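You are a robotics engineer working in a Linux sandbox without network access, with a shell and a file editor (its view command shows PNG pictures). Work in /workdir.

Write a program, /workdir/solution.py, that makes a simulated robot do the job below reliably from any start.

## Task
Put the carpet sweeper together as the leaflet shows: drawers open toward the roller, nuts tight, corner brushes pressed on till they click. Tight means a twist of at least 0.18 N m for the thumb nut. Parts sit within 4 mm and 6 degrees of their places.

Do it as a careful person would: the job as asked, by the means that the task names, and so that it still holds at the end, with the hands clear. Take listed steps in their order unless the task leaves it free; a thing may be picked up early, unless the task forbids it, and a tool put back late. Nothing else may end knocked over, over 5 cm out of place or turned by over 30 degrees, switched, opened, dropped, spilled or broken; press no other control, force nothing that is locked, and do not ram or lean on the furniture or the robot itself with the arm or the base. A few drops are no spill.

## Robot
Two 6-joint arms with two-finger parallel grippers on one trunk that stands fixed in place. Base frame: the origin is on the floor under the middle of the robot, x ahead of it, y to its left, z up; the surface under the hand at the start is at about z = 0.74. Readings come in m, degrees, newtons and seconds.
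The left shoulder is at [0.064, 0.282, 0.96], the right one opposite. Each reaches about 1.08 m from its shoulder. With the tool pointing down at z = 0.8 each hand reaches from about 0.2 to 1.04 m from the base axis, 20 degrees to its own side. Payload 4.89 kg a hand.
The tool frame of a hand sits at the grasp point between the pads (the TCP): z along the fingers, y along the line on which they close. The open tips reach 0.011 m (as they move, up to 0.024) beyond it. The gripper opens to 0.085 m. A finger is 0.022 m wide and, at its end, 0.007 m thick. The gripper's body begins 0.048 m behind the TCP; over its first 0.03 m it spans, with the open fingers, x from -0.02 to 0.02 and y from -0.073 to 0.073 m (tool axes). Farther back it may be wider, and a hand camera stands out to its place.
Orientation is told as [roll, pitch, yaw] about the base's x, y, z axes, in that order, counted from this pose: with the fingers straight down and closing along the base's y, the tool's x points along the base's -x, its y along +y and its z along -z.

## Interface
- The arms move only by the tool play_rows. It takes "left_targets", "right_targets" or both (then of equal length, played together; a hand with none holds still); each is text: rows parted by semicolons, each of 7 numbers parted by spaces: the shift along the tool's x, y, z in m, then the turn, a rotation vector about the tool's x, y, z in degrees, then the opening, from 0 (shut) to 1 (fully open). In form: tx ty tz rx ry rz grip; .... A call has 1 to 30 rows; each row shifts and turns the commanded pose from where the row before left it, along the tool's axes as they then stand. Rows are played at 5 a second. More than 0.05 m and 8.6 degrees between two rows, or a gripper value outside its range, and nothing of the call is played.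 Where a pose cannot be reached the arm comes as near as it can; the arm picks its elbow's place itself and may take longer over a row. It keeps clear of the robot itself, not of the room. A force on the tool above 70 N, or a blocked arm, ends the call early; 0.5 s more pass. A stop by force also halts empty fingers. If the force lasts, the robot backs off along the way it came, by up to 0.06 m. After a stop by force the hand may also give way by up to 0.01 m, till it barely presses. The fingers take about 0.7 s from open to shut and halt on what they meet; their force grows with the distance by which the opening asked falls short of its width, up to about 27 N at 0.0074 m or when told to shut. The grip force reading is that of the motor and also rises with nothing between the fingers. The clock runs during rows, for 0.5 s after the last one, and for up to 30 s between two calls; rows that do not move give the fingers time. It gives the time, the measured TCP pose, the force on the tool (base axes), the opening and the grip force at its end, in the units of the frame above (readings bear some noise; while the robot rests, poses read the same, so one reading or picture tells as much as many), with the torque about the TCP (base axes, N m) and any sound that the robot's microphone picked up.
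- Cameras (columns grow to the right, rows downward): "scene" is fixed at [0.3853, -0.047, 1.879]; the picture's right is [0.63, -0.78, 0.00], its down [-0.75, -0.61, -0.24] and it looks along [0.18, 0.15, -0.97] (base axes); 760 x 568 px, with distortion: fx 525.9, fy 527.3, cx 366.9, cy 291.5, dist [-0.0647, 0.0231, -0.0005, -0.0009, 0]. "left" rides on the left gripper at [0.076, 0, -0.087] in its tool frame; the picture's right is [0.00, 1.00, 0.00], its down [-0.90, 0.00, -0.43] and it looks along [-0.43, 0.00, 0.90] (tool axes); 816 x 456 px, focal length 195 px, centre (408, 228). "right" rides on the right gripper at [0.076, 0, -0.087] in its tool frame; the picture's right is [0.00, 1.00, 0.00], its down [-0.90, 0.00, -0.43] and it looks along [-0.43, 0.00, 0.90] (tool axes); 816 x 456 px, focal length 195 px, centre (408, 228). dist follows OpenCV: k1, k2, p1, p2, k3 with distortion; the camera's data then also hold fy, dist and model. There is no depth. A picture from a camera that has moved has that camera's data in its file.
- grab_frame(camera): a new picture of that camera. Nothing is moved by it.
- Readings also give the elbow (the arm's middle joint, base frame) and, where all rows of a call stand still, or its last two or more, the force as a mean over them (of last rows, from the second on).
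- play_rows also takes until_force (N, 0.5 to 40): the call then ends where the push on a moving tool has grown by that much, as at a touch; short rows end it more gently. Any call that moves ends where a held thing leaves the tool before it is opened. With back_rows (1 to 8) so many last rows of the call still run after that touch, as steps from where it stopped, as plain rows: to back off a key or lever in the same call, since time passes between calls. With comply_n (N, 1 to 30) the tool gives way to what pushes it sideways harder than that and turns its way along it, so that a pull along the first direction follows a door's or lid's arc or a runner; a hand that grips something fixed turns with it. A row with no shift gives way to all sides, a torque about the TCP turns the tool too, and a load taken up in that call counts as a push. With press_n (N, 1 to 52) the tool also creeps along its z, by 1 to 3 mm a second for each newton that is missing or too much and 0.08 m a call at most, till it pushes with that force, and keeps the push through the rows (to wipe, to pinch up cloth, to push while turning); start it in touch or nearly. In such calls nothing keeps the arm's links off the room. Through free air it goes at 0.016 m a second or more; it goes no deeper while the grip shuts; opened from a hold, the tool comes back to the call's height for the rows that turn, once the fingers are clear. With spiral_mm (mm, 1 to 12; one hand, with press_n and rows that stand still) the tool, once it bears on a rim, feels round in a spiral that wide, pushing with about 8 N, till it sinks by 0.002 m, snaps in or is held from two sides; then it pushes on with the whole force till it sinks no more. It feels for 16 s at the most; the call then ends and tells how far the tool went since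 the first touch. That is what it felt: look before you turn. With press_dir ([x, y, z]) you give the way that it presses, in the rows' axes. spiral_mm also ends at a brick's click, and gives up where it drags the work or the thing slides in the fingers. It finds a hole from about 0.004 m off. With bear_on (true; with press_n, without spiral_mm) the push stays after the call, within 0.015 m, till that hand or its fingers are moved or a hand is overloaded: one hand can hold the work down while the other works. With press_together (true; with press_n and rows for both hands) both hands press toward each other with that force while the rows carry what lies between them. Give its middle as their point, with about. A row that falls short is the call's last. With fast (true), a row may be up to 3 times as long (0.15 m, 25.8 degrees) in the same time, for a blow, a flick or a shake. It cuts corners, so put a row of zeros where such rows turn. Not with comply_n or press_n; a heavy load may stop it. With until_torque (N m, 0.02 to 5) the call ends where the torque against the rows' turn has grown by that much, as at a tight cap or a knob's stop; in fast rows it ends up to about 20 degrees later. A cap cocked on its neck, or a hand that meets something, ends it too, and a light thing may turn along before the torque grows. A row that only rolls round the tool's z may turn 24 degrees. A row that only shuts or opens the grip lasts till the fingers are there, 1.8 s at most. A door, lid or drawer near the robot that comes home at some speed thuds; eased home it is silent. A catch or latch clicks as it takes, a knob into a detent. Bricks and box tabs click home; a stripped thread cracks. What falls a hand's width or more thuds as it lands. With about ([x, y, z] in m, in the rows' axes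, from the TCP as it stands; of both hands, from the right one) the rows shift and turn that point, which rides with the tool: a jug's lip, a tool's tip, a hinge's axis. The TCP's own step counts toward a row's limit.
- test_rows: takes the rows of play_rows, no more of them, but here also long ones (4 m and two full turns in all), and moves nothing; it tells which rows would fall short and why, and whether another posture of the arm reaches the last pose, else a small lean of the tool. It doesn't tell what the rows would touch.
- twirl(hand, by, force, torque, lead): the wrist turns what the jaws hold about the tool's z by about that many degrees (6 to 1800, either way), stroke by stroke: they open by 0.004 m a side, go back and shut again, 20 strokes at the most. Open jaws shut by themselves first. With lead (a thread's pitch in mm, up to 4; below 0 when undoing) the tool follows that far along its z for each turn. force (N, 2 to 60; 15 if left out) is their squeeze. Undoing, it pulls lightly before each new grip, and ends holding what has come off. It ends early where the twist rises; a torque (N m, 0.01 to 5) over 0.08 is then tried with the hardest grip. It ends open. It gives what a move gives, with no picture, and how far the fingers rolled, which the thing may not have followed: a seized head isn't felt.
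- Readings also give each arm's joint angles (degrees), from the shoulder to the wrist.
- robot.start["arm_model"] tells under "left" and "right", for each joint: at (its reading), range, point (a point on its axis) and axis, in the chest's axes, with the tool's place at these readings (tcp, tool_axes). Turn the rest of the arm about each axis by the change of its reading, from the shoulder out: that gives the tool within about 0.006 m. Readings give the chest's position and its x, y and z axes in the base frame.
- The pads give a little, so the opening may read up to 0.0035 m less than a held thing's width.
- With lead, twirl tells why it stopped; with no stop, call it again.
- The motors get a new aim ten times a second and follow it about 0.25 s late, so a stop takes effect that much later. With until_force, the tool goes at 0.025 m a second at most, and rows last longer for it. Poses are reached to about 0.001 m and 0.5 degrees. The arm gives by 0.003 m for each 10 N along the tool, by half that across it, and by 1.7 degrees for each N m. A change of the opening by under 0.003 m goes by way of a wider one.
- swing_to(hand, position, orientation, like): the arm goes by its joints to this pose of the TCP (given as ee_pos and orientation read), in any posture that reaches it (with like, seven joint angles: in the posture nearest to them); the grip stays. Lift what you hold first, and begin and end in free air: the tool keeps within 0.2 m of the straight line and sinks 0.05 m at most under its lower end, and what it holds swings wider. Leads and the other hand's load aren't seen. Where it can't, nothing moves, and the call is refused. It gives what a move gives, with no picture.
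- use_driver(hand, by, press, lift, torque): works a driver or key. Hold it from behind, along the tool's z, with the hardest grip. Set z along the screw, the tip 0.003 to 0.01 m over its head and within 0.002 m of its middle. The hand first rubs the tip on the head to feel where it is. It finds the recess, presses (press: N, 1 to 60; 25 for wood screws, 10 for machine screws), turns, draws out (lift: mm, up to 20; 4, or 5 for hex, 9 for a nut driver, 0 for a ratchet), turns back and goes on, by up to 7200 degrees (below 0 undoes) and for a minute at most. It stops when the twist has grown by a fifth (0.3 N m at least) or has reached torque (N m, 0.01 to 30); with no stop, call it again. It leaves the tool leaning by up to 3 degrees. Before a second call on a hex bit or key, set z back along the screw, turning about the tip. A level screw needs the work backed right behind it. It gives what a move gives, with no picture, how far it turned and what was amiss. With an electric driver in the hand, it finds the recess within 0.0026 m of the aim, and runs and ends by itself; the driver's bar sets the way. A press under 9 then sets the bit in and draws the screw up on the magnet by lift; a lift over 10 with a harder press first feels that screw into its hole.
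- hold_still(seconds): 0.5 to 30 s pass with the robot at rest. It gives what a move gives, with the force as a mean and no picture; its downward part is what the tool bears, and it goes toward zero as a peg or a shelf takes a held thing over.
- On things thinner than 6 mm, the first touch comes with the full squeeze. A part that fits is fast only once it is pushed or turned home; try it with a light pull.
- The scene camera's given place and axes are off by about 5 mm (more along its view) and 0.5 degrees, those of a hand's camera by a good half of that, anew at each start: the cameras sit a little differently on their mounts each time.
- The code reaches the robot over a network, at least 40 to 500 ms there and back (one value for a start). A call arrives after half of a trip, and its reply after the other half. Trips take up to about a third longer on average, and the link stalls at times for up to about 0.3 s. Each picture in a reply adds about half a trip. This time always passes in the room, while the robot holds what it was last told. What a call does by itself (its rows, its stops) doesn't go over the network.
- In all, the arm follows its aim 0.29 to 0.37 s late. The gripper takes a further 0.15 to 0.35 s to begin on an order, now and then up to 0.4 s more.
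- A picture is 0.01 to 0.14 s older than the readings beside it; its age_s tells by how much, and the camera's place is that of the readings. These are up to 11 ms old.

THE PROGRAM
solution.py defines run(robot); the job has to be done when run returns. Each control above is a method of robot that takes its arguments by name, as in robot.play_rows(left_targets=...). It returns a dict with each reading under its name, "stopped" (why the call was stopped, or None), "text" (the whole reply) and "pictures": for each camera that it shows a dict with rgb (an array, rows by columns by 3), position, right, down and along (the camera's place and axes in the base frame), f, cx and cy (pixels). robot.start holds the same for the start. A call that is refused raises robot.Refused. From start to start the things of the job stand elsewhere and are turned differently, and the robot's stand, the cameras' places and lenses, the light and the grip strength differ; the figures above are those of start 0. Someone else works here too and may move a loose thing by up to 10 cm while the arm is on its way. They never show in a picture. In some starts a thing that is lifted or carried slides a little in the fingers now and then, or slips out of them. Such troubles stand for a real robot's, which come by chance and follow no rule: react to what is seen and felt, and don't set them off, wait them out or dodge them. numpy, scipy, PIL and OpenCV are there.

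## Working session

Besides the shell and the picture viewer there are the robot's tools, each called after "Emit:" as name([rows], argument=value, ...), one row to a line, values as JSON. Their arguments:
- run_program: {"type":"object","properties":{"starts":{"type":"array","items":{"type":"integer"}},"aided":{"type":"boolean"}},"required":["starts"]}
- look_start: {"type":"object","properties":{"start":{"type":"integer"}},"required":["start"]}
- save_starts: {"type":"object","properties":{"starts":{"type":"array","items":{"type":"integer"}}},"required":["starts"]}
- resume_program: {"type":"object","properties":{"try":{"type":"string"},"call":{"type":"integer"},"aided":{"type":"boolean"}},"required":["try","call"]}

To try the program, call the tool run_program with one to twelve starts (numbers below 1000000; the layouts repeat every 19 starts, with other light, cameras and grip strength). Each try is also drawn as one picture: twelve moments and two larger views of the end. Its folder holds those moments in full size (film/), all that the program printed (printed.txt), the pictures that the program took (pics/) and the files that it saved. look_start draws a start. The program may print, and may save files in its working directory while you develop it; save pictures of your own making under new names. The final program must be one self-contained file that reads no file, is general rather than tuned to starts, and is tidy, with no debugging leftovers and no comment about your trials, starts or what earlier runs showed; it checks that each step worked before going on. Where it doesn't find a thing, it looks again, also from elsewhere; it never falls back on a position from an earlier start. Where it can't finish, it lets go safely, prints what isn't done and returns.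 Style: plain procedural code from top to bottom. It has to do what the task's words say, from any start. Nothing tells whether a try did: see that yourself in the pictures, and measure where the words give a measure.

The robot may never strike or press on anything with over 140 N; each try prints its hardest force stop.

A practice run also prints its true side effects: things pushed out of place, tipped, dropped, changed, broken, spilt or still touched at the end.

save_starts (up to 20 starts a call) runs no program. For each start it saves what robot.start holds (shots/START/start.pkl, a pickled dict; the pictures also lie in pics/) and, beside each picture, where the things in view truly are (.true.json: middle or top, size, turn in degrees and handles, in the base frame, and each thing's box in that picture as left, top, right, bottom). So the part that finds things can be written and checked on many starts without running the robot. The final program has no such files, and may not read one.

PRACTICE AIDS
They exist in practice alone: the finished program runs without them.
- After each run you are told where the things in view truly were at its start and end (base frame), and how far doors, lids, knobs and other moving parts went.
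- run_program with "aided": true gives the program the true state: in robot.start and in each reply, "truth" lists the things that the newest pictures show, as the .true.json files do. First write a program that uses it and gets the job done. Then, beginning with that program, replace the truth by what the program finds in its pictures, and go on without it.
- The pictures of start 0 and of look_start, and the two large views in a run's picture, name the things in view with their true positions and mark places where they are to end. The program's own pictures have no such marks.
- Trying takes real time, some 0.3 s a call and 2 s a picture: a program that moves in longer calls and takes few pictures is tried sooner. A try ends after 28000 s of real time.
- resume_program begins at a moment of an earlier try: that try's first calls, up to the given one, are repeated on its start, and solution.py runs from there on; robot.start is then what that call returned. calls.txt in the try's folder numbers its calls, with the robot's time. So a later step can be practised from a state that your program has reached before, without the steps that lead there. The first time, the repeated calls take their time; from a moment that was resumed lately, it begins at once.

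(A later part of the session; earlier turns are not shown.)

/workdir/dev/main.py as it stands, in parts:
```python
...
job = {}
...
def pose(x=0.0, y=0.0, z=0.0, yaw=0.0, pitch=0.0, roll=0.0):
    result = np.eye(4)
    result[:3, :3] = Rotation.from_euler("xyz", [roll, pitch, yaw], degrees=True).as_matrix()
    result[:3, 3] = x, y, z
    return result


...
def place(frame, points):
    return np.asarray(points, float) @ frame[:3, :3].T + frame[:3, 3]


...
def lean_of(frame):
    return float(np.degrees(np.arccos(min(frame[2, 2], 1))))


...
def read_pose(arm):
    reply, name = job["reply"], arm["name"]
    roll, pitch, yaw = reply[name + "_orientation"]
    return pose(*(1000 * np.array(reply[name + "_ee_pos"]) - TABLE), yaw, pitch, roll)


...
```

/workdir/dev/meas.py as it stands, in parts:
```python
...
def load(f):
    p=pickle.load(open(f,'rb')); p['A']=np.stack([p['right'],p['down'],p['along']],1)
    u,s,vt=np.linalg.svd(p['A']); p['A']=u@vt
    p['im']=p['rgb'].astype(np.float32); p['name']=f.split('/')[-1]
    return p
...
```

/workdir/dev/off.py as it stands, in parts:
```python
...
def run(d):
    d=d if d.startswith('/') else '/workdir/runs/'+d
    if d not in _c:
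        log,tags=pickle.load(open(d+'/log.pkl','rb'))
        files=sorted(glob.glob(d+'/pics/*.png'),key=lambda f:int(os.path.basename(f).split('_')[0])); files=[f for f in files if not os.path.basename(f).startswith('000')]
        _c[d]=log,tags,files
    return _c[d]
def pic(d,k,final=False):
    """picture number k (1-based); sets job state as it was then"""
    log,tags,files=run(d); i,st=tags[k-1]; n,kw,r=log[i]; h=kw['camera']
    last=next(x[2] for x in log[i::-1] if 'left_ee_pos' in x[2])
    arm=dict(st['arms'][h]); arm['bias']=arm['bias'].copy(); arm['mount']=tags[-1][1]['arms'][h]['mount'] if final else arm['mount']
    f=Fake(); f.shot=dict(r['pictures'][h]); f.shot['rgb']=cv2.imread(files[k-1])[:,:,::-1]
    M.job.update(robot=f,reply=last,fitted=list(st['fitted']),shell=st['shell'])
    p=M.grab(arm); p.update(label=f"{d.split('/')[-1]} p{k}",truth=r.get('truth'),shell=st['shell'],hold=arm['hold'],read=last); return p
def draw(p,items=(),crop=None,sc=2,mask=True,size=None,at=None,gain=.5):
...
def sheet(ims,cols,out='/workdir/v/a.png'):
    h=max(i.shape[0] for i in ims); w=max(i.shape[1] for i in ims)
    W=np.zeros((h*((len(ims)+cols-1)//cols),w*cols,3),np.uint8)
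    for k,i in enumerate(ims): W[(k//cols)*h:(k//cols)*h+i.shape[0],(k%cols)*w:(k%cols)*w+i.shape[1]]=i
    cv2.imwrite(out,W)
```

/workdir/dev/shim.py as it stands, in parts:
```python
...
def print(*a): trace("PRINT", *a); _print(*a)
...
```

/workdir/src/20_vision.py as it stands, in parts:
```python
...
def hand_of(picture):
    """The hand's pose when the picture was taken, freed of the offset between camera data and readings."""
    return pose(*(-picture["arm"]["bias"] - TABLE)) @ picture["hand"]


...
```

```bash
cd /workdir && cat src/50_task.py
```

```text
# ---------------------------------------------------------------- choosing a hand and a grip

def effort(arm, frame):
    """How awkward a pose of the hand is; infinite if it or the way down to it is out of reach."""
    far = max(stretch(arm, frame), stretch(arm, at_height(frame, 150)))
    turn = abs(wrist_turn(arm, frame))
    if far > REACH or turn > WRIST_RANGE:
        return np.inf
    return (turn / 90) ** 2 + lean_of(frame) / 6 + (far / REACH) ** 8


def crowding(kind, part):
    """A function that tells how much lies under the open fingers at a pose of the hand over a round part."""
    if LOOKS[kind]["repeat"]:
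        return lambda hand: 0
    grid = table_grid(part[:3, 3], 90, 10)
    marked = grid[clutter([job["last_picture"]], grid) > 0]
    gap = PARTS[kind]["take"] / 2

    def under(hand):
        x, y, _ = abs(place(np.linalg.inv(hand), marked)).T
        return np.sum((x < 16) & (y > gap) & (y < gap + 26)) / 15
    return under


def best_turn(arm, turns, frame, grasp, extra=lambda hand: 0):
    """The least effort with which the hand can hold a part at this pose, and the part's turn for it."""
    costs = [effort(arm, frame @ turn @ grasp) + extra(frame @ turn @ grasp) for turn in turns]
    return min(costs), turns[int(np.argmin(costs))]


def best_way(kind, part, target, arms, extra=lambda hand: 0):
    """The easiest way to take a part to a target, or None: the arm, the grasp and the part's turns at both ends."""
    rules, ways = PARTS[kind], []
    for arm in arms:
        for rank, grasp in enumerate(rules["grasps"]):
            taking, first = best_turn(arm, rules["turns"], part, grasp, extra)
            leaving, last = best_turn(arm, rules.get("slot_turns", rules["turns"]), target, grasp)
            ways.append(dict(cost=taking + leaving + rank * rules.get("bias", 0), arm=arm, grasp=grasp, part=part @ first, turn=last))
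    way = min(ways, key=lambda way: way["cost"])
    return way if np.isfinite(way["cost"]) else None


def free_spots(arm, kind):
    """Poses on the bare table, near the shell, at which a part can be left."""
    grid = table_grid(np.array([480, 0]), 300, 0)
    room = CELL * cv2.distanceTransform(1 - clutter(job["overview"], grid), cv2.DIST_L2, 5)
    picture = look_at(arm, pose(*grid[np.unravel_index(room.argmax(), room.shape)]), 330)
    room = CELL * cv2.distanceTransform(1 - clutter([picture], grid), cv2.DIST_L2, 5)
    needed = np.linalg.norm(PARTS[kind]["bulk"][:, :2], axis=1).max() + 30
    spots = grid[::8, ::8][room[::8, ::8] > min(needed, room.max() - 10)]
    spots = sorted(spots, key=lambda spot: np.linalg.norm(spot - job["shell"][:3, 3]))[:12]
    return [pose(*spot[:2], LOOKS[kind]["rests"][-1], yaw) for spot in spots for yaw in (0, 90, -90)]


def plan(kind, part):
    """The next move for a loose part: into the farthest slot that one hand can take it to.

    If there is none, the part goes to a spot from which the other hand can take it on. A wheel
    can't be left on the table, so one that is already in the shell makes room for it instead.
    """
    shell, arms, under = job["shell"], job["arms"], crowding(kind, part)
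    slots = sorted(open_slots(kind), key=lambda slot: -apart(shell @ slot, part))
    for slot in slots:
        way = best_way(kind, part, shell @ slot, arms, under)
        if way:
            return {**way, "slot": slot}
    relays = []
    if kind == "wheel":
        for source in (slot for name, slot in job["fitted"] if name == kind):
            way = best_way(kind, shell @ source, shell @ slots[0], arms)
            if way and best_way(kind, part, shell @ source, arms):
                relays.append({**way, "slot": slots[0], "source": source})
    else:
        for spot in free_spots(nearest_arm(part), kind):
            way, onward = best_way(kind, part, spot, arms, under), best_way(kind, spot, shell @ slots[0], arms)
            if way and onward:
                relays.append({**way, "cost": way["cost"] + onward["cost"], "spot": spot})
    if not relays:
        raise Trouble(f"no hand can take the {kind} to its place")
    return min(relays, key=lambda way: way["cost"])


# ---------------------------------------------------------------- taking and carrying

def fit_in_hand(picture, hold, spans):
    """The held part's pose in the hand, where it can only have slid along the pads."""
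    hand = hand_of(picture)
    roll = 10 if hold["kind"] == "brush" else 0
    seen = fit([picture], hold["kind"], hand @ hold["seen"], [2, 0.3, 5, roll, 8, 0.2], spans)
    return within(hand, seen)


def take(arm, kind, part, grasp):
    """Grips a part, looking again on the way down, and notes how it sits in the hand."""
    rules = PARTS[kind]
    make_room_for(arm)
    arm["opening"] = rules["take"]
    travel(arm, at_height(part @ grasp, CLEAR_HEIGHT))
    blocked = feel_to(arm, raised(part @ grasp, 28)) > 2.5
    loose = is_loose(part)
    part = confirm(grab(arm), kind, part) if loose else part
    if blocked or feel_to(arm, part @ grasp) > 2.5:
        raise Trouble(f"the fingers met something on the way to the {kind}")
    width = set_opening(arm, rules.get("squeeze", 0))
    trace("width", width)  #D
    if abs(width - rules["width"]) > 2.5:
        raise Trouble(f"the fingers didn't get hold of the {kind}")
    picture = grab(arm)
    hand = hand_of(picture)
    x, y, z, yaw, pitch, roll = numbers(within(hand, confirm(picture, kind, part, 0.45) if loose else part))
    held = pose(x, 0, z, 180 * round(yaw / 180), pitch, roll)
    hold = {"kind": kind, "origin": hand @ held, "grasp": grasp, "part": held, "seen": held}
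    hold["seen"] = fit_in_hand(picture, hold, (3, 2, 1.5, 1.5))
    trace("held", change_between(np.linalg.inv(grasp), hold["part"]), y, wrapped(2 * yaw) / 2, change_between(hold["part"], hold["seen"]))  #D
    arm["hold"] = hold


def still_held(arm):
    hold = arm["hold"]
    return bool(hold) and read_opening(arm) > max(PARTS[hold["kind"]]["width"] - 4, arm["opening"] + 0.8)


def watch_hold(arm):
    """Takes a picture, notes any sliding of the held part, and returns the picture with that part masked."""
    hold = arm["hold"]
    kind = hold["kind"]
    if not still_held(arm):
        raise Trouble(f"the {kind} slipped out of the fingers")
    picture = grab(arm)
    hand = hand_of(picture)
    fits = [fit_in_hand(picture, hold, spans) for spans in ((4, 3, 2, 1.5, 1.5), (12, 8, 5, 3, 2, 1.5, 1.5))]
    before, *shares = (agreement([picture], kind, hand @ frame) for frame in [hold["seen"]] + fits)
    seen = fits[int(np.argmax(shares))]
    shifts = leverage(edges(picture, kind, hand @ seen, 2), hand @ seen) @ change_between(hold["seen"], seen)
    trace("in hand", kind, change_between(hold["seen"], seen), np.sqrt(np.mean(shifts ** 2)), before, *shares, read_opening(arm))  #D
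    if max(shares) > max(before + 0.07, 0.65) and np.mean(shifts ** 2) > 0.8 ** 2:
        note("slid", kind, change_between(hold["seen"], seen))  #D
        hold["part"], hold["seen"] = seen @ within(hold["seen"], hold["part"]), seen
    return masked(picture, [place(hand @ hold["part"], PARTS[kind]["bulk"])])


def hand_for(arm, target):
    """The hand's pose that puts the held part at the target."""
    return target @ np.linalg.inv(arm["hold"]["part"])


def aloft(arm, target):
    """The hand's pose that holds the part over the target, high enough to pass over all other things."""
    hold, hand = arm["hold"], hand_for(arm, target)
    sits = hold["part"], np.linalg.inv(hold["grasp"])
    bottom = min(place(hand @ sit, PARTS[hold["kind"]]["bulk"])[:, 2].min() for sit in sits)
    return raised(hand, 80 - bottom)


def carry(arm, goal):
    travel(arm, goal, goal[2, 3])


def let_go(arm):
    """Opens the fingers a little and draws them straight up."""
    rules = PARTS[arm["hold"]["kind"]]
    set_opening(arm, rules["leave"])
    arm["hold"] = None
    move(arm, raised(arm["aim"], 30), at_height(arm["aim"], max(CLEAR_HEIGHT, arm["aim"][2, 3] + 30)), stride=15)


def set_down(arm, target):
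    """Sets the held part down at a place outside the shell."""
    carry(arm, aloft(arm, target))
    watch_hold(arm)
    feel_to(arm, raised(hand_for(arm, target), 12))
    gap = feel_to(arm, raised(hand_for(arm, target), -4), stride=2)
    trace("set down", gap - 4)  #D
    let_go(arm)
    job["leads"].insert(0, target)


# ---------------------------------------------------------------- fitting the parts

def open_slots(kind):
    return [slot for slot in PARTS[kind]["slots"] if not any(slot is taken for _, taken in job["fitted"])]


def look_into_shell(arm, seat):
    """Carries the held part to where the camera looks into the shell, and brings the shell's pose up to date."""
    over = aloft(arm, job["shell"] @ seat)
    way = job["shell"][:2, 3] - (over @ CAMERA_MOUNT)[:2, 3]
    views = [pose(*share * way, 15) @ over for share in (0.8, 0.6, 0.4, 0.2)]
    view = next((view for view in views if stretch(arm, view) < REACH and abs(wrist_turn(arm, view)) < WRIST_RANGE + 5), over)
    travel(arm, view, over[2, 3])
    track_shell(watch_hold(arm))


def lower_into(arm, seat):
    """Lowers the held part into its seat; where it meets something on the way, lifts it and tries close by."""
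    kind = arm["hold"]["kind"]
    rules = PARTS[kind]
    look_into_shell(arm, seat)
    carry(arm, aloft(arm, job["shell"] @ seat))
    for x, y in [(0, 0)] * 2 + [(0.9, 0), (-0.9, 0), (0, 0.9), (0, -0.9)]:
        target = job["shell"] @ seat @ pose(x, y)
        feel_to(arm, raised(hand_for(arm, target), rules["entry"]))
        picture = watch_hold(arm)
        trace("entry", agreement([picture], "shell", job["shell"]), change_between(job["shell"], fit_level([picture], "shell", job["shell"]))[[0, 1, 5]])  #D
        if np.linalg.norm(change_between(raised(hand_for(arm, target), rules["entry"]), arm["aim"])) > 1.5:
            feel_to(arm, raised(hand_for(arm, target), rules["entry"]))
        gap = feel_to(arm, raised(hand_for(arm, target), -5), stride=1.5) - 5
        note("lowered", kind, gap, change_between(target, read_pose(arm) @ arm["hold"]["part"]), "heard" in job["reply"]["text"])  #D
        if kind == "nut" and rules["gap"] <= gap < 11:
            play(arm, [np.zeros(6)] * 2, press_n=6, spiral_mm=2)
            arm["aim"] = read_pose(arm)
            gap = (arm["aim"] @ arm["hold"]["part"] - target)[2, 3]
            note("spiral", gap, change_between(target, read_pose(arm) @ arm["hold"]["part"]))  #D
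        if still_held(arm) and gap < rules.get("gap", 2):
            return
        move(arm, raised(arm["aim"], max(rules["entry"] - gap, 3)), stride=10)
    raise Trouble(f"the {kind} doesn't go into its place")


def tighten(arm, seat):
    """Runs the nut down its stud till the twist reaches its goal twice running."""
    centre = (arm["aim"] @ arm["hold"]["part"])[:2, 3]
    grip = at_height(pose(*centre, 0, numbers(arm["aim"])[3]), (seat @ arm["hold"]["grasp"])[2, 3])
    turns, stops = 0, 0
    for _ in range(9):
        job["reply"] = reply = job["robot"].twirl(hand=arm["name"], by=720, lead=1.0, torque=0.25)
        arm["aim"], arm["opening"] = read_pose(arm), read_opening(arm)
        note("twirl", reply["stopped"], reply.get("fingers rolled"), change_between(grip, arm["aim"]))  #D
        turns += reply["fingers rolled"] / 360
        stops = stops + 1 if "torque asked" in (reply["stopped"] or "") else 0
        move(arm, raised(grip, max(6 - turns, 1.5)))
        if stops == 2:
            return
    raise Trouble("the nut doesn't get tight")


def is_seated(arm, kind, slot):
    """Looks whether a part lies in its slot."""
    picture = look_at(arm, raised(job["shell"] @ pose(*slot[:2, 3] * 0.8), RIM), 185)
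    job["fitted"].append((kind, slot))
    track_shell(picture)
    job["fitted"].pop()
    target, looks = job["shell"] @ slot, "seated wheel" if kind == "wheel" else kind
    seen = fit([picture], looks, target, [3, 3, 0.5, 0, 0, 2 if LOOKS[kind]["repeat"] else 0])
    note("seated", kind, change_between(target, seen), agreement([picture], looks, seen))  #D
    return True


def recover():
    """Puts back what a hand still holds and draws both hands clear of the work."""
    for arm in job["arms"]:
        if still_held(arm):
            set_down(arm, arm["hold"]["origin"])
        elif arm["hold"]:
            job["leads"].insert(0, pose(*arm["aim"][:2, 3], LOOKS[arm["hold"]["kind"]]["rests"][-1]))
            arm["hold"] = None
        if arm["aim"][2, 3] < CLEAR_HEIGHT - 5:
            set_opening(arm, min(FULL_OPENING, max(arm["opening"], read_opening(arm) + 10)))
            move(arm, at_height(arm["aim"], CLEAR_HEIGHT), stride=15)


def fit_one(kind):
    """Brings one part of a kind one step on: into a slot, or to a stopover."""
    part = locate(kind)
    if kind == "drawer":
        part = facing_right_way(part)
    way = plan(kind, part)
    arm = way["arm"]
    note("plan", kind, numbers(way["part"])[:4], arm["name"], numbers(way["part"] @ way["grasp"])[3:5], numbers(way.get("spot", job["shell"] @ way.get("slot", pose())) @ way["turn"] @ way["grasp"])[:5], [k for k in ("spot", "source") if k in way])  #D
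    take(arm, kind, way["part"], way["grasp"])
    if "source" in way:
        job["fitted"] = [entry for entry in job["fitted"] if entry[1] is not way["source"]]
    else:
        job["leads"].pop(0)
    feel_to(arm, raised(arm["aim"], 15), force=15)
    carry(arm, aloft(arm, arm["hold"]["origin"]))
    watch_hold(arm)
    if "spot" in way:
        set_down(arm, way["spot"] @ way["turn"])
        return
    lower_into(arm, way["slot"] @ way["turn"])
    if kind == "nut":
        tighten(arm, job["shell"] @ way["slot"])
    let_go(arm)
    if is_seated(arm, kind, way["slot"]):
        job["fitted"].append((kind, way["slot"]))


def assemble():
    search_shell()
    for arm in job["arms"][::-1]:
        for attempt in range(3):
            if calibrate(arm):
                break
            search_shell()
    for kind in PARTS:
        job["leads"] = leads_for(kind)
        troubles = 0
        while open_slots(kind):
            try:
                fit_one(kind)
            except Trouble as trouble:
                print(f"Trying again: {trouble}.")
                troubles += 1
                if troubles > 4:
                    raise
                recover()


def run(robot):
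    job.update(robot=robot, reply=robot.start, fitted=[], leads=[], surveys=0)
    job["arms"] = [new_arm("left", 1), new_arm("right", -1)]
    try:
        assemble()
    except Trouble as trouble:
        print(f"Stopped: {trouble}.")
        recover()
    for arm in job["arms"]:
        park(arm)
    missing = [f"{len(open_slots(kind))} x {kind}" for kind in PARTS if open_slots(kind)]
    print("Not fitted: " + ", ".join(missing) if missing else "The sweeper is put together.")
```

```bash
cd /workdir && cat dev/build.py dev/off.py dev/shim.py 2>/dev/null; ls dev runs; cat dev/inhand.py
```

```text
import sys,glob
mode=sys.argv[1] if len(sys.argv)>1 else 'dev'
src=''.join(open(f).read() for f in sorted(glob.glob('src/*.py')))
clean=''.join(l for l in src.splitlines(True) if not l.rstrip().endswith('#D'))
open('solution.py','w').write(clean if mode=='final' else src+''.join(open(f).read() for f in sys.argv[2:]+['dev/shim.py']))
open('dev/main.py','w').write(clean)
"""offline helpers: load logged pictures (by the trace's p number) through main.grab"""
import sys,pickle,glob,numpy as np,cv2,os,json
sys.path.insert(0,'/workdir/dev')
import main as M
np.set_printoptions(precision=2,suppress=True,linewidth=200)
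class Fake:
    def grab_frame(s,camera): return {'pictures':{camera:s.shot}}
_c={}
def run(d):
    d=d if d.startswith('/') else '/workdir/runs/'+d
    if d not in _c:
        log,tags=pickle.load(open(d+'/log.pkl','rb'))
        files=sorted(glob.glob(d+'/pics/*.png'),key=lambda f:int(os.path.basename(f).split('_')[0])); files=[f for f in files if not os.path.basename(f).startswith('000')]
        _c[d]=log,tags,files
    return _c[d]
def pic(d,k,final=False):
    """picture number k (1-based); sets job state as it was then"""
    log,tags,files=run(d); i,st=tags[k-1]; n,kw,r=log[i]; h=kw['camera']
    last=next(x[2] for x in log[i::-1] if 'left_ee_pos' in x[2])
    arm=dict(st['arms'][h]); arm['bias']=arm['bias'].copy(); arm['mount']=tags[-1][1]['arms'][h]['mount'] if final else arm['mount']
    f=Fake(); f.shot=dict(r['pictures'][h]); f.shot['rgb']=cv2.imread(files[k-1])[:,:,::-1]
    M.job.update(robot=f,reply=last,fitted=list(st['fitted']),shell=st['shell'])
    p=M.grab(arm); p.update(label=f"{d.split('/')[-1]} p{k}",truth=r.get('truth'),shell=st['shell'],hold=arm['hold'],read=last); return p
def draw(p,items=(),crop=None,sc=2,mask=True,size=None,at=None,gain=.5):
    im=np.clip((p['image'][:,:,::-1]*gain)**.7*255,0,255).astype(np.uint8)
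    im=cv2.resize(im,None,fx=sc,fy=sc,interpolation=cv2.INTER_CUBIC)
    if mask:
        cs,_=cv2.findContours(cv2.resize(np.uint8(p['free']),None,fx=sc,fy=sc,interpolation=cv2.INTER_NEAREST),cv2.RETR_LIST,cv2.CHAIN_APPROX_SIMPLE); cv2.drawContours(im,cs,-1,(255,0,255),1)
    c=None if at is None else M.project(p,np.array([at],float))[0][0]
    for kind,F in items:
        e=M.edges(p,kind,F,2)
        if len(e)==0: continue
        uv=M.project(p,e[:,:3])[0]; c=uv.mean(0) if c is None else c
        for (u,v),r in zip(uv,e):
            cv2.circle(im,(int((u+.5)*sc),int((v+.5)*sc)),1,(0,255,0) if r[7]>.1 and abs(r[6])<1.3 and r[8]>.15 else (255,255,0),-1)
    if size is not None:
        c=(408,228) if c is None else c
        x=int(np.clip(c[0]-size[0]/2,0,816-size[0])); y=int(np.clip(c[1]-size[1]/2,0,456-size[1])); crop=(x,y,x+size[0],y+size[1])
    if crop: im=im[int(crop[1]*sc):int(crop[3]*sc),int(crop[0]*sc):int(crop[2]*sc)]
    im=np.ascontiguousarray(im); cv2.putText(im,p['label'],(3,12),0,.4,(255,255,255),1)
    return im
def sheet(ims,cols,out='/workdir/v/a.png'):
    h=max(i.shape[0] for i in ims); w=max(i.shape[1] for i in ims)
    W=np.zeros((h*((len(ims)+cols-1)//cols),w*cols,3),np.uint8)
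    for k,i in enumerate(ims): W[(k//cols)*h:(k//cols)*h+i.shape[0],(k%cols)*w:(k%cols)*w+i.shape[1]]=i
    cv2.imwrite(out,W)


# ======== development shim (not part of the final program)
import pickle as _pickle, traceback as _tb
np.set_printoptions(precision=1, suppress=True, linewidth=200)
_run = run; _lines = []; _tags = []
def _fmt(a): return " ".join(f"{x:.2f}" if isinstance(x, (float, np.floating)) else " ".join(str(x).split()) for x in a)
def trace(*a): _lines.append(f"[{len(job['robot'].log) - 1} p{job['robot'].pics}] " + _fmt(a))
def note(*a): trace(*a)
_print = print
def print(*a): trace("PRINT", *a); _print(*a)
class _Rec:
    def __init__(s, r):
        s._r = r; s.start = r.start; s.Refused = r.Refused; s.log = [('start', {}, s._strip(r.start))]; s.pics = 0
    def _strip(s, d):
        d = dict(d)
        if 'pictures' in d: d['pictures'] = {k: {a: b for a, b in v.items() if a != 'rgb'} for k, v in d['pictures'].items()}
        return d
    def __getattr__(s, n):
        def f(**kw):
            r = getattr(s._r, n)(**kw); s.log.append((n, kw, s._strip(r)))
            if n == 'grab_frame':
                s.pics += 1
                _tags.append((len(s.log) - 1, {'shell': job.get('shell'), 'fitted': list(job['fitted']), 'arms': {a['name']: {k: (dict(v) if isinstance(v, dict) else np.copy(v) if isinstance(v, np.ndarray) else v) for k, v in a.items()} for a in job['arms']}}))
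            elif r.get('stopped') and 'as was asked' not in r['stopped']: trace('STOP', n, r['stopped'])
            if 'heard' in r.get('text', ''): trace('HEARD', [l for l in r['text'].split('\n') if 'heard' in l])
            return r
        return f
def run(robot):
    rec = _Rec(robot)
    try: _run(rec)
    except Exception: print(_tb.format_exc())
    finally:
        _pickle.dump((rec.log, _tags), open('log.pkl', 'wb')); open('trace.txt', 'w').write('\n'.join(_lines) + '\n')
dev:
build.py
cal0.pkl
collect.py
exp2.py
explib.py
g_shell.pkl
g_shell2.pkl
g_shell3.pkl
inhand.py
m_parts.py
m_shell.py
m_shell2.py
m_shell3.py
main.py
main_old.py
meas.py
mont.py
off.py
ortho.py
shim.py
t.py
t2.py

runs:
002_start0
003_start0
004_start0
005_start0
006_start0
007_start0
008_start0
009_start0
010_start0
011_start1
011_start10
011_start4
011_start9
012_start0
012_start1
013_start0
013_start1
013_start13
013_start5
014_start0
014_start5
015_start0
015_start10
015_start13
015_start18
015_start2
015_start3
015_start4
015_start5
015_start7
015_start9
"""true in-hand positions from aided runs"""
from off import *
NAME=dict(drawer='dust drawer',roller='brush roller',wheel='sweeper wheel',plate='axle plate',nut='thumb nut',brush='corner brush')
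for d in sys.argv[1:]:
    log,tags,_=run(d); prev=None
    for k,(i,st) in enumerate(tags,1):
        n,kw,r=log[i]; h=kw['camera']; a=st['arms'][h]
        if not a['hold']: prev=None; continue
        M.job['reply']=next(x[2] for x in log[i::-1] if 'left_ee_pos' in x[2]); H=M.read_pose(a)
        c=[(M.place(np.linalg.inv(H),1000*np.array(t['centre'])-M.TABLE),t) for t in r.get('truth') or [] if t['name']==NAME[a['hold']['kind']]]
        if not c: continue
        c,t=min(c,key=lambda c:np.linalg.norm(c[0]))
        if prev is None: prev=c; first=a['hold']['part']
        if np.linalg.norm(c-prev)>1.8: print(d,'p%d'%k,a['hold']['kind'],'moved',c-prev,'tilt',t['tilt']); prev=c
```

View /workdir/start0/pics/000_scene.png

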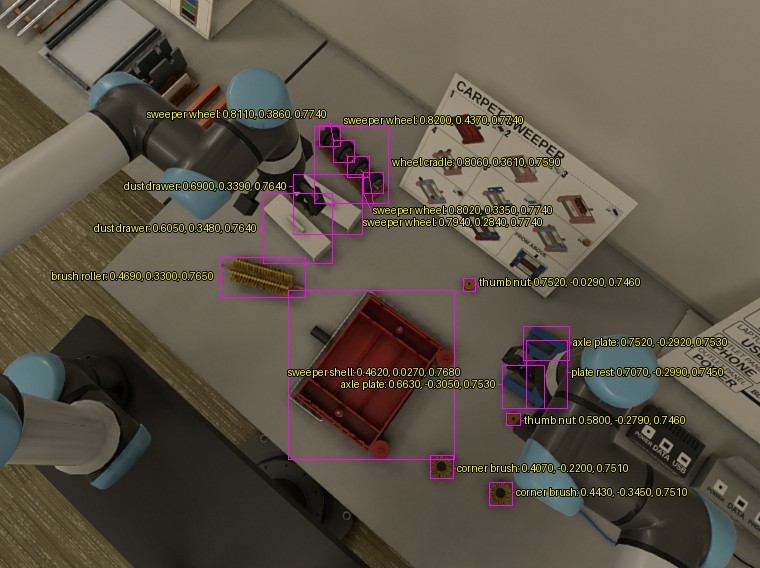

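```bash
cd /workdir && cat runs/015_start7/trace.txt | cut -c1-220; echo; cat runs/015_start2/trace.txt | cut -c1-220; echo; grep -h "lowered wheel" runs/015_*/trace.txt | cut -c1-150
```

```text
[46 p14] calibrated right [807.4 -13.4 -0. -90.6] [ 0.4 1.1 0.4 0.1 0.2 -0. ] [1. 1. 1. 1. 1. 1.]
[66 p20] calibrated left [807.4 -13.6 -0. -90.7] [ 2.3 -0.7 -1.8 0.1 -0.1 -0. ] [1. 1. 1. 1. 1. 1.]
[66 p20] leads drawer [764. 266. 0. 40.] [832. 438. 0. 16.]
[69 p21] close look drawer [764.2 266.3 0. 40.4] [764.4 266.1 0. 40.3]
[72 p22] confirm drawer [-0.2 -0.4 0.1] 0.99
[72 p22] drawer side 1.44
[72 p22] plan drawer [764.3 266.6 0. 40.5] left [40.5 -0. ] [745.7 -12.9 64.5 89.3 0. ] []
[76 p23] confirm drawer [ 0.2 -0.2 -0.2] 1.00
[78 p23] width 8.10
[79 p24] confirm drawer [-0.3 1.3 -0. ] 0.82
[79 p24] held [-0.9 0. -0.2 -0. -0. -0. ] 0.04 0.06 [ 0. 0. 0.2 -0. -0. 0. ]
[83 p25] in hand drawer [ 0.4 0. 0.4 -0. -0.5 0. ] 0.28 0.81 0.80 0.80 8.10
[86 p26] in hand drawer [-0.2 0. 0.5 -0. 0.3 0. ] 0.26 0.61 0.75 0.72 8.10
[86 p26] shell [0.2 0.1 0.1] 1.00
[90 p27] in hand drawer [-0.2 -0. 0.2 0. 0.2 0.1] 0.22 0.88 0.89 0.90 8.10
[90 p27] entry 0.91 [-0.4 -0.4 -0. ]
[91 p27] lowered drawer -0.49 [-0.9 0.2 -0.5 -0. -0. -0.2] False
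[96 p28] shell [-0.2 -0.3 -0.1] 1.00
[96 p28] seated drawer [-0.9 -0.3 0.8 -0. 0. 0.3] 1.00
[99 p29] close look drawer [831.7 437.8 0. 15.7] [832.1 438. 0. 15.7]
[102 p30] confirm drawer [-0.3 -0.2 0.1] 1.00
[102 p30] drawer side 0.87
[105 p31] PRINT Trying again: no hand can take the drawer to its place.
[108 p32] close look drawer [832.1 438. 0. 15.7] [832.3 438.1 0. 15.7]
[111 p33] confirm drawer [-0. -0.1 0.1] 1.00
[111 p33] drawer side 0.87
[114 p34] PRINT Trying again: no hand can take the drawer to its place.
[117 p35] close look drawer [832.3 438.1 0. 15.7] [832.3 438. 0. 15.7]
[120 p36] confirm drawer [-0.1 -0.1 0.1] 1.00
[120 p36] drawer side 0.86
[123 p37] PRINT Trying again: no hand can take the drawer to its place.
[126 p38] close look drawer [832.3 438. 0. 15.7] [832.2 438. 0. 15.7]
[129 p39] confirm drawer [-0.1 -0.2 0.1] 1.00
[129 p39] drawer side 0.87
[132 p40] PRINT Trying again: no hand can take the drawer to its place.
[135 p41] close look drawer [832.2 438. 0. 15.7] [832.1 438. 0. 15.8]
[138 p42] confirm drawer [-0. -0.1 0. ] 1.00
[138 p42] drawer side 0.86
[141 p43] PRINT Trying again: no hand can take the drawer to its place.
[141 p43] PRINT Stopped: no hand can take the drawer to its place.
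[143 p43] PRINT Not fitted: 1 x drawer, 1 x roller, 4 x wheel, 2 x plate, 2 x nut, 2 x brush

[84 p24] PRINT Stopped: the shell is nowhere to be seen.
[86 p24] PRINT Not fitted: 2 x drawer, 1 x roller, 4 x wheel, 2 x plate, 2 x nut, 2 x brush

[180 p50] lowered wheel 10.28 [-0.2 -0.4 10.3 -0.1 -0.1 -0.1] False
[185 p51] lowered wheel 0.79 [-0.8 1. 0.8 -0.1 0.1 -0.1] False
[212 p58] lowered wheel 3.25 [ 0.4 0.3 3.3 0. 0. -0.1] False
[239 p65] lowered wheel 0.24 [-0.5 0.7 0.2 0.1 0. -0.1] False
[266 p72] lowered wheel 0.35 [-0.9 0.5 0.4 -0.1 0.1 -0. ] False
[277 p71] lowered wheel 0.39 [-0.7 1. 0.7 -0.1 0. -0.3] False
[304 p78] lowered wheel 8.66 [-0.2 -1.6 8.7 -0.1 -0.2 -0.2] False
[308 p79] lowered wheel 4.96 [0.5 0.8 5. 0.2 0.1 0.3] False
[335 p86] lowered wheel 4.82 [ 0.7 2.2 4.8 0. -0.1 -0.3] False
[363 p92] lowered wheel -0.12 [-0.4 1.2 -0.1 -0. -0. -0.1] False
[392 p99] lowered wheel 3.97 [ 2.7 -0.9 3.2 0.1 -0. 0.2] False
[239 p65] lowered wheel 0.30 [-0.2 1. 0.3 0.1 -0.1 0.2] False
[266 p72] lowered wheel -0.13 [-0. 0.3 -0.1 0.1 -0. -0.2] False
[293 p79] lowered wheel 4.57 [-0. 1.6 4.6 0. -0. -0.2] False
[320 p86] lowered wheel 2.96 [ 0.7 -1.4 3. 0.1 -0. -0.2] False
[185 p49] lowered wheel 4.07 [-1.1 -1.7 4.1 -0.2 -0.1 0. ] False
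[212 p56] lowered wheel 3.72 [-0.5 0.3 3.7 0. -0.2 0.3] False
[239 p63] lowered wheel 0.10 [-0.5 1. 0.1 -0.2 0.1 0. ] False
[266 p70] lowered wheel 0.10 [-0.5 -0.5 0.1 0. 0. 0.1] False
[234 p64] lowered wheel 0.49 [ 0.3 -0.2 0.5 -0.1 -0.2 0.2] False
[261 p71] lowered wheel 0.36 [-0. 0.7 0.4 -0.1 0. 0. ] False
[288 p78] lowered wheel 3.71 [ 0.6 -0.9 3.7 -0.1 -0.1 0. ] False
[315 p85] lowered wheel 0.14 [ 0.2 0.5 0.1 0. -0.1 0.1] False
[225 p63] lowered wheel 4.75 [ 1.1 -0.3 4.7 -0. 0.1 0.1] False
[253 p70] lowered wheel 4.63 [0.3 0. 4.6 0. 0.1 0.1] False
[280 p77] lowered wheel 3.73 [ 0.4 -0.2 3.7 -0.1 0. 0. ] False
[307 p84] lowered wheel 0.19 [-0.8 0.2 0.2 -0.1 -0. -0.1] False
[179 p49] lowered wheel 4.04 [ 1.2 -0.1 3.8 0.1 0.3 0.1] False
[206 p56] lowered wheel 3.31 [ 0.7 -0.6 3.3 -0. -0. -0.1] False
[233 p63] lowered wheel 3.34 [ 0.4 -0.1 3.3 -0.3 -0. 0. ] False
[262 p70] lowered wheel 2.59 [-0. 0.2 2.6 0.1 -0.1 -0.3] False
[249 p71] lowered wheel 0.28 [-0.6 0.4 0.3 0.2 -0.2 0.2] False
[276 p78] lowered wheel 3.50 [ 0.1 0. 3.5 0. -0.1 0.1] False
[303 p85] lowered wheel 3.55 [ 0.7 0. 3.6 -0. -0.1 0. ] False
[330 p92] lowered wheel 4.74 [-0.7 1.7 4.7 -0. -0.1 0.1] False
```

```bash
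cd /workdir && for s in 0 3 4 5 13 18; do echo == $s; grep -E "lowered brush|HEARD|plan brush|slid brush|seated brush" runs/015_start$s/trace.txt | cut -c1-170; done
```

```text
== 0
[421 p105] plan brush [ 407.1 -219.5 0. -45. ] left [-45. -0.] [580.9 -87.7 69.8 -86.6 -0. ] []
[442 p110] HEARD ['heard: snap']
[442 p110] lowered brush -0.21 [-1. 0.7 -0.2 0.4 0. -0.2] True
[447 p111] seated brush [ 0.9 -0.1 -0.1 -0. -0. 0. ] 1.00
[452 p112] plan brush [ 442.6 -345. 0. -15. ] right [-15. -0.] [ 350.8 -101.5 69.8 93.2 0. ] []
[471 p117] HEARD ['heard: snap']
[471 p117] lowered brush -0.51 [-1.3 -1. -0.5 0.1 -0. -0.1] True
[476 p118] seated brush [-0.2 -1.5 0. 0. -0. 0. ] 0.96
== 3
[458 p115] plan brush [ 484.7 -248.4 -0. -15. ] right [-15. 0.] [523.8 107. 69.8 0.3 0. ] []
[477 p120] lowered brush 8.96 [ 0.5 -0. 9. 0.1 0.2 -0. ] False
[481 p121] lowered brush 1.26 [ 0. -0.3 1.3 -0.1 -0.3 -0. ] False
[486 p122] seated brush [-0.2 -0.8 0.1 0. -0. 0. ] 1.00
[489 p123] plan brush [ 375.9 -314. -0. 0. ] right [0. 0.] [ 524. -122.8 69.8 0.1 0. ] []
[508 p128] HEARD ['heard: snap']
[508 p128] lowered brush 0.24 [-0.3 -0.4 0.2 -0.2 0. 0.2] True
[513 p129] seated brush [-0.2 -0.3 -0.1 0. -0. 0. ] 1.00
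== 4
[449 p114] plan brush [ 476.9 -241.3 -0. -45. ] left [-45. -0.] [536.4 183.9 69.8 -0.8 -0. ] []
[470 p119] lowered brush 9.15 [ 0.9 0.3 9.2 0.1 -0.1 0.2] False
[474 p120] lowered brush 8.15 [-0.6 0.3 8.2 0.2 -0. -0.3] False
[478 p121] lowered brush 8.95 [-0.4 -0.7 9. -0.4 0.4 0.2] False
[482 p122] HEARD ['heard: snap']
[482 p122] lowered brush -0.25 [-0.7 0.4 -0.2 0.3 -0. 0.2] True
[487 p123] seated brush [-0.3 -0.5 0. 0. -0. 0. ] 0.99
[490 p124] plan brush [433.1 49.6 0. 45. ] right [45. 0.] [532.8 -45.6 69.8 -1. -0. ] []
[511 p129] lowered brush 9.13 [ 1.9 0.9 9.1 -0. 0. 0.2] False
[515 p130] HEARD ['heard: snap']
[515 p130] lowered brush 0.23 [-1.2 -0.3 0.2 -0.1 0. -0.3] True
[520 p131] seated brush [-0.6 0. -0. 0. -0. -0. ] 1.00
== 5
[404 p101] plan brush [ 555.8 -153.5 0. 45. ] right [45. -0.] [629.7 -16.5 69.8 -0.5 -0. ] []
[423 p106] HEARD ['heard: snap']
[423 p106] lowered brush -0.38 [-0.7 -0.6 -0.4 -0.1 0. 0. ] True
[428 p107] seated brush [-0.8 -0.6 0. 0. -0. -0. ] 1.00
[431 p108] plan brush [ 658.5 -476.1 0. -0. ] right [-0. -0.] [ 627.7 -246.7 69.8 -0.8 -0. ] []
[450 p113] lowered brush 8.95 [ 0.3 0. 8.9 -0.1 -0.3 -0.1] False
[454 p114] lowered brush 1.55 [-0.7 0.3 1.6 0.1 0.4 -0.1] False
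[459 p115] seated brush [ 0.3 -0.4 0.3 -0. 0. 0. ] 0.88
== 13
[467 p118] plan brush [ 484.1 -228.3 -0. -45. ] left [-45. 0.] [ 311. -156.7 69.8 -89.1 -0. ] []
[488 p123] lowered brush 8.61 [ 1.4 -0.2 8.6 -0. -0.3 -0.1] False
[492 p124] HEARD ['heard: snap']
[492 p124] lowered brush -0.59 [-1.9 0.2 -0.6 0.1 0.4 0. ] True
[497 p125] seated brush [ 0.8 -0.6 -0.1 -0. -0. 0. ] 1.00
[502 p126] plan brush [ 544.5 -365.1 -0. -15. ] right [-15. 0.] [ 540. -152.5 69.8 90.8 -0. ] []
[521 p131] lowered brush 7.97 [-1.1 -0.1 8. 0.1 -0. -0.1] False
[525 p132] lowered brush 8.37 [ 0.4 -0. 8.4 -0. -0. -0.1] False
[529 p133] lowered brush 6.97 [-0.6 -0.6 7. -0. -0. 0.4] False
[532 p134] slid brush [-0.5 0. -0.1 0.4 4.1 0. ]
[534 p134] HEARD ['heard: snap']
[534 p134] lowered brush -1.13 [-0.2 0.1 -1.1 0. 0. -0.2] True
[539 p135] seated brush [ 0.7 1. -0. -0. 0. 0. ] 1.00
== 18
[404 p100] plan brush [ 518.7 -322.3 -0. -0. ] right [-0. 0.] [652.7 60.8 69.8 -8.4 0. ] []
[423 p105] lowered brush 1.41 [ 0.2 -0.6 1.4 0.1 -0.2 -0.2] False
[428 p106] seated brush [ 1.4 1. 0. -0. 0. 0. ] 0.99
[431 p107] plan brush [ 633.3 -355.6 -0. -0. ] right [-0. 0.] [ 620. -166.1 69.8 -8.6 0. ] []
[450 p112] lowered brush 7.27 [-1.2 0. 7.3 0. -0.2 0.2] False
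[454 p113] lowered brush 7.87 [-0.1 -0.8 7.9 -0.1 0.2 -0.3] False
[458 p114] lowered brush 8.97 [ 0.1 0.7 9. 0.1 -0.2 0.3] False
[462 p115] lowered brush 7.07 [ 0.1 -0.3 7.1 -0.2 0.2 -0.2] False
[466 p116] lowered brush 8.97 [0. 0.8 9. 0.3 0. 0.2] False
[470 p117] HEARD ['heard: snap']
[470 p117] lowered brush 0.07 [-1.3 0.1 0.1 0.2 -0.1 0.2] True
[475 p118] seated brush [ 1.2 0.6 -0. -0. -0. 0. ] 1.00
```

```bash
cd /workdir && ls shots/7 shots/7/pics && python3 -c "
import json
d=json.load(open([f for f in __import__('glob').glob('shots/7/**/*scene*.true.json',recursive=True)][0]))
print(type(d)); 
for t in (d if isinstance(d,list) else d.get('things',d)): print(t)
" | cut -c1-260 | head -30
```

```text
shots/7:
pics
start.pkl

shots/7/pics:
000_left.json
000_left.png
000_left.true.json
000_right.json
000_right.png
000_right.true.json
000_scene.json
000_scene.png
000_scene.true.json
<class 'dict'>
{'name': 'sweeper shell', 'centre': [0.818, -0.014, 0.768], 'size': [0.295, 0.283, 0.057], 'yaw': -91.0, 'tilt': 0, 'foot_top_z': [0.74, 0.797], 'box': [295, 227, 485, 402]}
{'name': 'brush roller', 'centre': [0.567, 0.231, 0.765], 'size': [0.049, 0.054, 0.194], 'yaw': 29.0, 'tilt': 90, 'foot_top_z': [0.74, 0.789], 'box': [149, 399, 271, 463]}
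{'name': 'sweeper wheel', 'centre': [0.946, 0.338, 0.774], 'size': [0.054, 0.054, 0.041], 'yaw': -180.0, 'tilt': 90, 'foot_top_z': [0.738, 0.809], 'box': [189, 186, 213, 219]}
{'name': 'sweeper wheel', 'centre': [0.946, 0.286, 0.774], 'size': [0.054, 0.054, 0.041], 'yaw': -180.0, 'tilt': 90, 'foot_top_z': [0.738, 0.809], 'box': [218, 190, 242, 223]}
{'name': 'sweeper wheel', 'centre': [0.946, 0.234, 0.774], 'size': [0.054, 0.054, 0.041], 'yaw': -180.0, 'tilt': 90, 'foot_top_z': [0.738, 0.809], 'box': [248, 195, 272, 227]}
{'name': 'sweeper wheel', 'centre': [0.946, 0.182, 0.774], 'size': [0.054, 0.054, 0.041], 'yaw': -180.0, 'tilt': 90, 'foot_top_z': [0.738, 0.809], 'box': [278, 199, 302, 231]}
{'name': 'dust drawer', 'centre': [0.764, 0.266, 0.764], 'size': [0.166, 0.054, 0.048], 'yaw': 40.0, 'tilt': 0, 'foot_top_z': [0.74, 0.788], 'handles': [[0.764, 0.266, 0.782]], 'box': [180, 258, 258, 362]}
{'name': 'axle plate', 'centre': [0.808, -0.318, 0.753], 'size': [0.058, 0.188, 0.007], 'yaw': -10.0, 'tilt': 0, 'foot_top_z': [0.75, 0.757], 'box': [515, 306, 633, 375]}
{'name': 'dust drawer', 'centre': [0.832, 0.438, 0.764], 'size': [0.166, 0.054, 0.048], 'yaw': -164.0, 'tilt': 0, 'foot_top_z': [0.74, 0.788], 'handles': [[0.832, 0.438, 0.782]], 'box': [111, 208, 150, 308]}
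{'name': 'axle plate', 'centre': [0.896, -0.334, 0.753], 'size': [0.058, 0.188, 0.007], 'yaw': -10.0, 'tilt': 0, 'foot_top_z': [0.75, 0.757], 'box': [527, 259, 642, 314]}
{'name': 'thumb nut', 'centre': [0.707, -0.26, 0.746], 'size': [0.026, 0.026, 0.013], 'yaw': 98.0, 'tilt': 0, 'foot_top_z': [0.74, 0.753], 'box': [525, 385, 542, 403]}
{'name': 'corner brush', 'centre': [0.619, -0.107, 0.751], 'size': [0.046, 0.046, 0.022], 'yaw': -1.0, 'tilt': 0, 'foot_top_z': [0.74, 0.761], 'box': [417, 418, 446, 448]}
{'name': 'thumb nut', 'centre': [0.723, -0.349, 0.746], 'size': [0.026, 0.026, 0.013], 'yaw': 62.0, 'tilt': 0, 'foot_top_z': [0.74, 0.753], 'box': [579, 384, 598, 402]}
{'name': 'corner brush', 'centre': [0.648, -0.257, 0.751], 'size': [0.046, 0.046, 0.022], 'yaw': -162.0, 'tilt': 0, 'foot_top_z': [0.74, 0.761], 'box': [515, 415, 544, 445]}
{'name': 'plate rest', 'centre': [0.852, -0.326, 0.745], 'size': [0.054, 0.16, 0.01], 'yaw': -100.0, 'tilt': 0, 'foot_top_z': [0.74, 0.75], 'box': [552, 269, 605, 366]}
{'name': 'white plug', 'centre': [0.717, -0.489, 0.745], 'size': [0.016, 0.01, 0.045], 'yaw': 0.0, 'tilt': 90, 'foot_top_z': [0.74, 0.75], 'box': [660, 404, 670, 415]}
```

```bash
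cd /workdir/dev && cat > bias.py <<'EOF'
"""estimated minus true pose of held parts (hand frame) and of the shell"""
from off import *
NAME=dict(drawer='dust drawer',roller='brush roller',wheel='sweeper wheel',plate='axle plate',nut='thumb nut',brush='corner brush')
res={k:[] for k in NAME}; sh=[]
for d in sys.argv[1:]:
    log,tags,_=run(d); prev=None
    for k,(i,st) in enumerate(tags,1):
        n,kw,r=log[i]; h=kw['camera']; a=st['arms'][h]
        if not a['hold']: prev=None; continue
        M.job['reply']=next(x[2] for x in log[i::-1] if 'left_ee_pos' in x[2]); H=M.read_pose(a)
        c=[(M.place(np.linalg.inv(H),1000*np.array(t['centre'])-M.TABLE),t) for t in r.get('truth') or [] if t['name']==NAME[a['hold']['kind']]]
        if not c: continue
        c,t=min(c,key=lambda c:np.linalg.norm(c[0]))
        prev=(prev or 0)+1
        e=M.place(np.linalg.inv(a['hold']['part']),c)
        if M.lean_of(H)<2 and abs(a['hold']['part'][0,0]-1)<.01: res[a['hold']['kind']].append(np.r_[e,h=='left'])
        s=[t for t in r.get('truth') or [] if t['name']=='sweeper shell']
        if s and prev==3:
            o=M.place(st['shell'],[0,10,0]); sh.append(np.r_[(1000*np.array(s[0]['centre'])-M.TABLE-o)@H[:3,:3],h=='left',(1000*np.array(s[0]['centre'])-M.TABLE-o)@st['shell'][:3,:3]])
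for k,v in res.items():
    v=np.array(v); print(k,len(v),'true centre in est. part frame: median',np.median(v[:,:3],0),'std',v[:,:3].std(0))
sh=np.array(sh); print('shell true-est in hand axes',len(sh),sh[:,:2].mean(0),sh[:,:2].std(0),'in shell axes',sh[:,4:6].mean(0),sh[:,4:6].std(0))
EOF
python3 bias.py 015_start{0,3,4,5,9,10,13,18}
```

```text
drawer 24 true centre in est. part frame: median [ 0.11  0.04 23.89] std [0.33 0.29 2.28]
roller 24 true centre in est. part frame: median [-0.42  0.14  0.73] std [0.37 0.46 0.32]
wheel 88 true centre in est. part frame: median [ 0.37  0.07 -0.27] std [0.37 0.31 1.34]
plate 126 true centre in est. part frame: median [0.09 0.02 3.43] std [0.36 0.46 0.5 ]
nut 36 true centre in est. part frame: median [0.14 0.02 6.68] std [0.35 0.25 0.29]
brush 51 true centre in est. part frame: median [ 1.55 -0.04 10.84] std [0.35 0.35 0.35]
shell true-est in hand axes 104 [ 0.83 -0.3 ] [1.9  0.79] in shell axes [0.82 0.42] [0.4 0.5]
```

```bash
cd /workdir/dev && cat > bias2.py <<'EOF'
from off import *
out={}
for d in sys.argv[1:]:
    log,tags,_=run(d)
    for k,(i,st) in enumerate(tags[:-1],1):
        n,kw,r=log[i]; S=tags[k][1]['shell']
        if S is None or np.allclose(S,st['shell'] if st['shell'] is not None else 0): continue
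        for t in r.get('truth') or []:
            c=M.place(np.linalg.inv(S),1000*np.array(t['centre'])-M.TABLE)
            if abs(c[0])<140 and abs(c[1])<130 and 20<c[2]<56 and t['name']!='sweeper shell':
                key=(t['name'],int(np.sign(round(c[0]/50))),int(np.sign(round(c[1]/50))))
                out.setdefault(key,[]).append(c)
            if t['name']=='sweeper shell': out.setdefault((t['name'],0,0),[]).append(c)
for k in sorted(out): v=np.array(out[k]); print(k,len(v),np.median(v,0),v.mean(0),v.std(0))
EOF
python3 bias2.py 015_start{0,3,4,5,9,10,13,18}
```

```text
('axle plate', -1, 0) 58 [-106.6    -0.04   42.  ] [-106.7     0.06   42.03] [0.64 0.82 0.18]
('axle plate', 1, 0) 50 [106.85   0.31  42.  ] [106.96   0.2   42.32] [0.76 0.99 0.68]
('brush roller', 0, 0) 150 [-0.44  0.12 34.  ] [-0.17  0.06 34.  ] [1.   0.52 0.  ]
('corner brush', -1, -1) 8 [-114.95 -112.46   50.  ] [-115.06 -112.08   50.25] [0.36 0.71 0.43]
('corner brush', 1, -1) 4 [ 114.78 -111.38   50.5 ] [ 114.7 -111.3   50.5] [1.  0.3 0.5]
('dust drawer', 0, -1) 175 [  0.04 -61.85  27.  ] [ -0.09 -61.58  27.  ] [0.65 0.87 0.  ]
('dust drawer', 0, 1) 174 [-0.08 61.52 27.  ] [-0.07 61.6  27.  ] [0.87 0.6  0.  ]
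('sweeper shell', 0, 0) 221 [ 0.83 10.33 28.  ] [ 0.78  9.02 28.  ] [6.95 8.67 0.  ]
('sweeper wheel', -1, -1) 116 [-106.32  -59.75   34.  ] [-106.53  -59.74   34.  ] [0.86 0.49 0.  ]
('sweeper wheel', -1, 1) 104 [-107.55   60.2    34.  ] [-107.53   60.17   34.31] [1.22 0.69 0.72]
('sweeper wheel', 1, -1) 117 [107.69 -60.02  34.  ] [107.5  -59.91  34.14] [0.79 0.65 0.5 ]
('sweeper wheel', 1, 1) 100 [106.93  60.14  34.  ] [106.89  60.27  34.  ] [0.88 0.78 0.  ]
('thumb nut', -1, 0) 34 [-106.71    0.26   52.  ] [-106.82    0.19   52.  ] [0.38 0.5  0.  ]
('thumb nut', 1, 0) 26 [106.92   0.04  52.  ] [107.04   0.08  52.  ] [0.55 0.74 0.  ]
```

```bash
cd /workdir/dev && cat > t.py <<'EOF'
from off import *
ims=[]
for d,ks in (('015_start0',(105,106,107,110)),('015_start4',(114,115,116,119)),('015_start18',(107,108,109,112))):
    for k in ks:
        p=pic(d,k); H=M.hand_of(p)
        cs=[1000*np.array(t['centre'])-M.TABLE for t in p['truth'] if t['name']=='corner brush']
        c=min(cs,key=lambda c:np.linalg.norm(c[:2]-H[:2,3]))
        F=M.pose(c[0],c[1],c[2]-10.85 if c[2]>15 else 0)
        ims.append(draw(p,[('brush',F)],sc=3,size=(110,110),at=c,mask=False))
sheet(ims,4)
EOF
python3 t.py
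```

```text
(no output)
```

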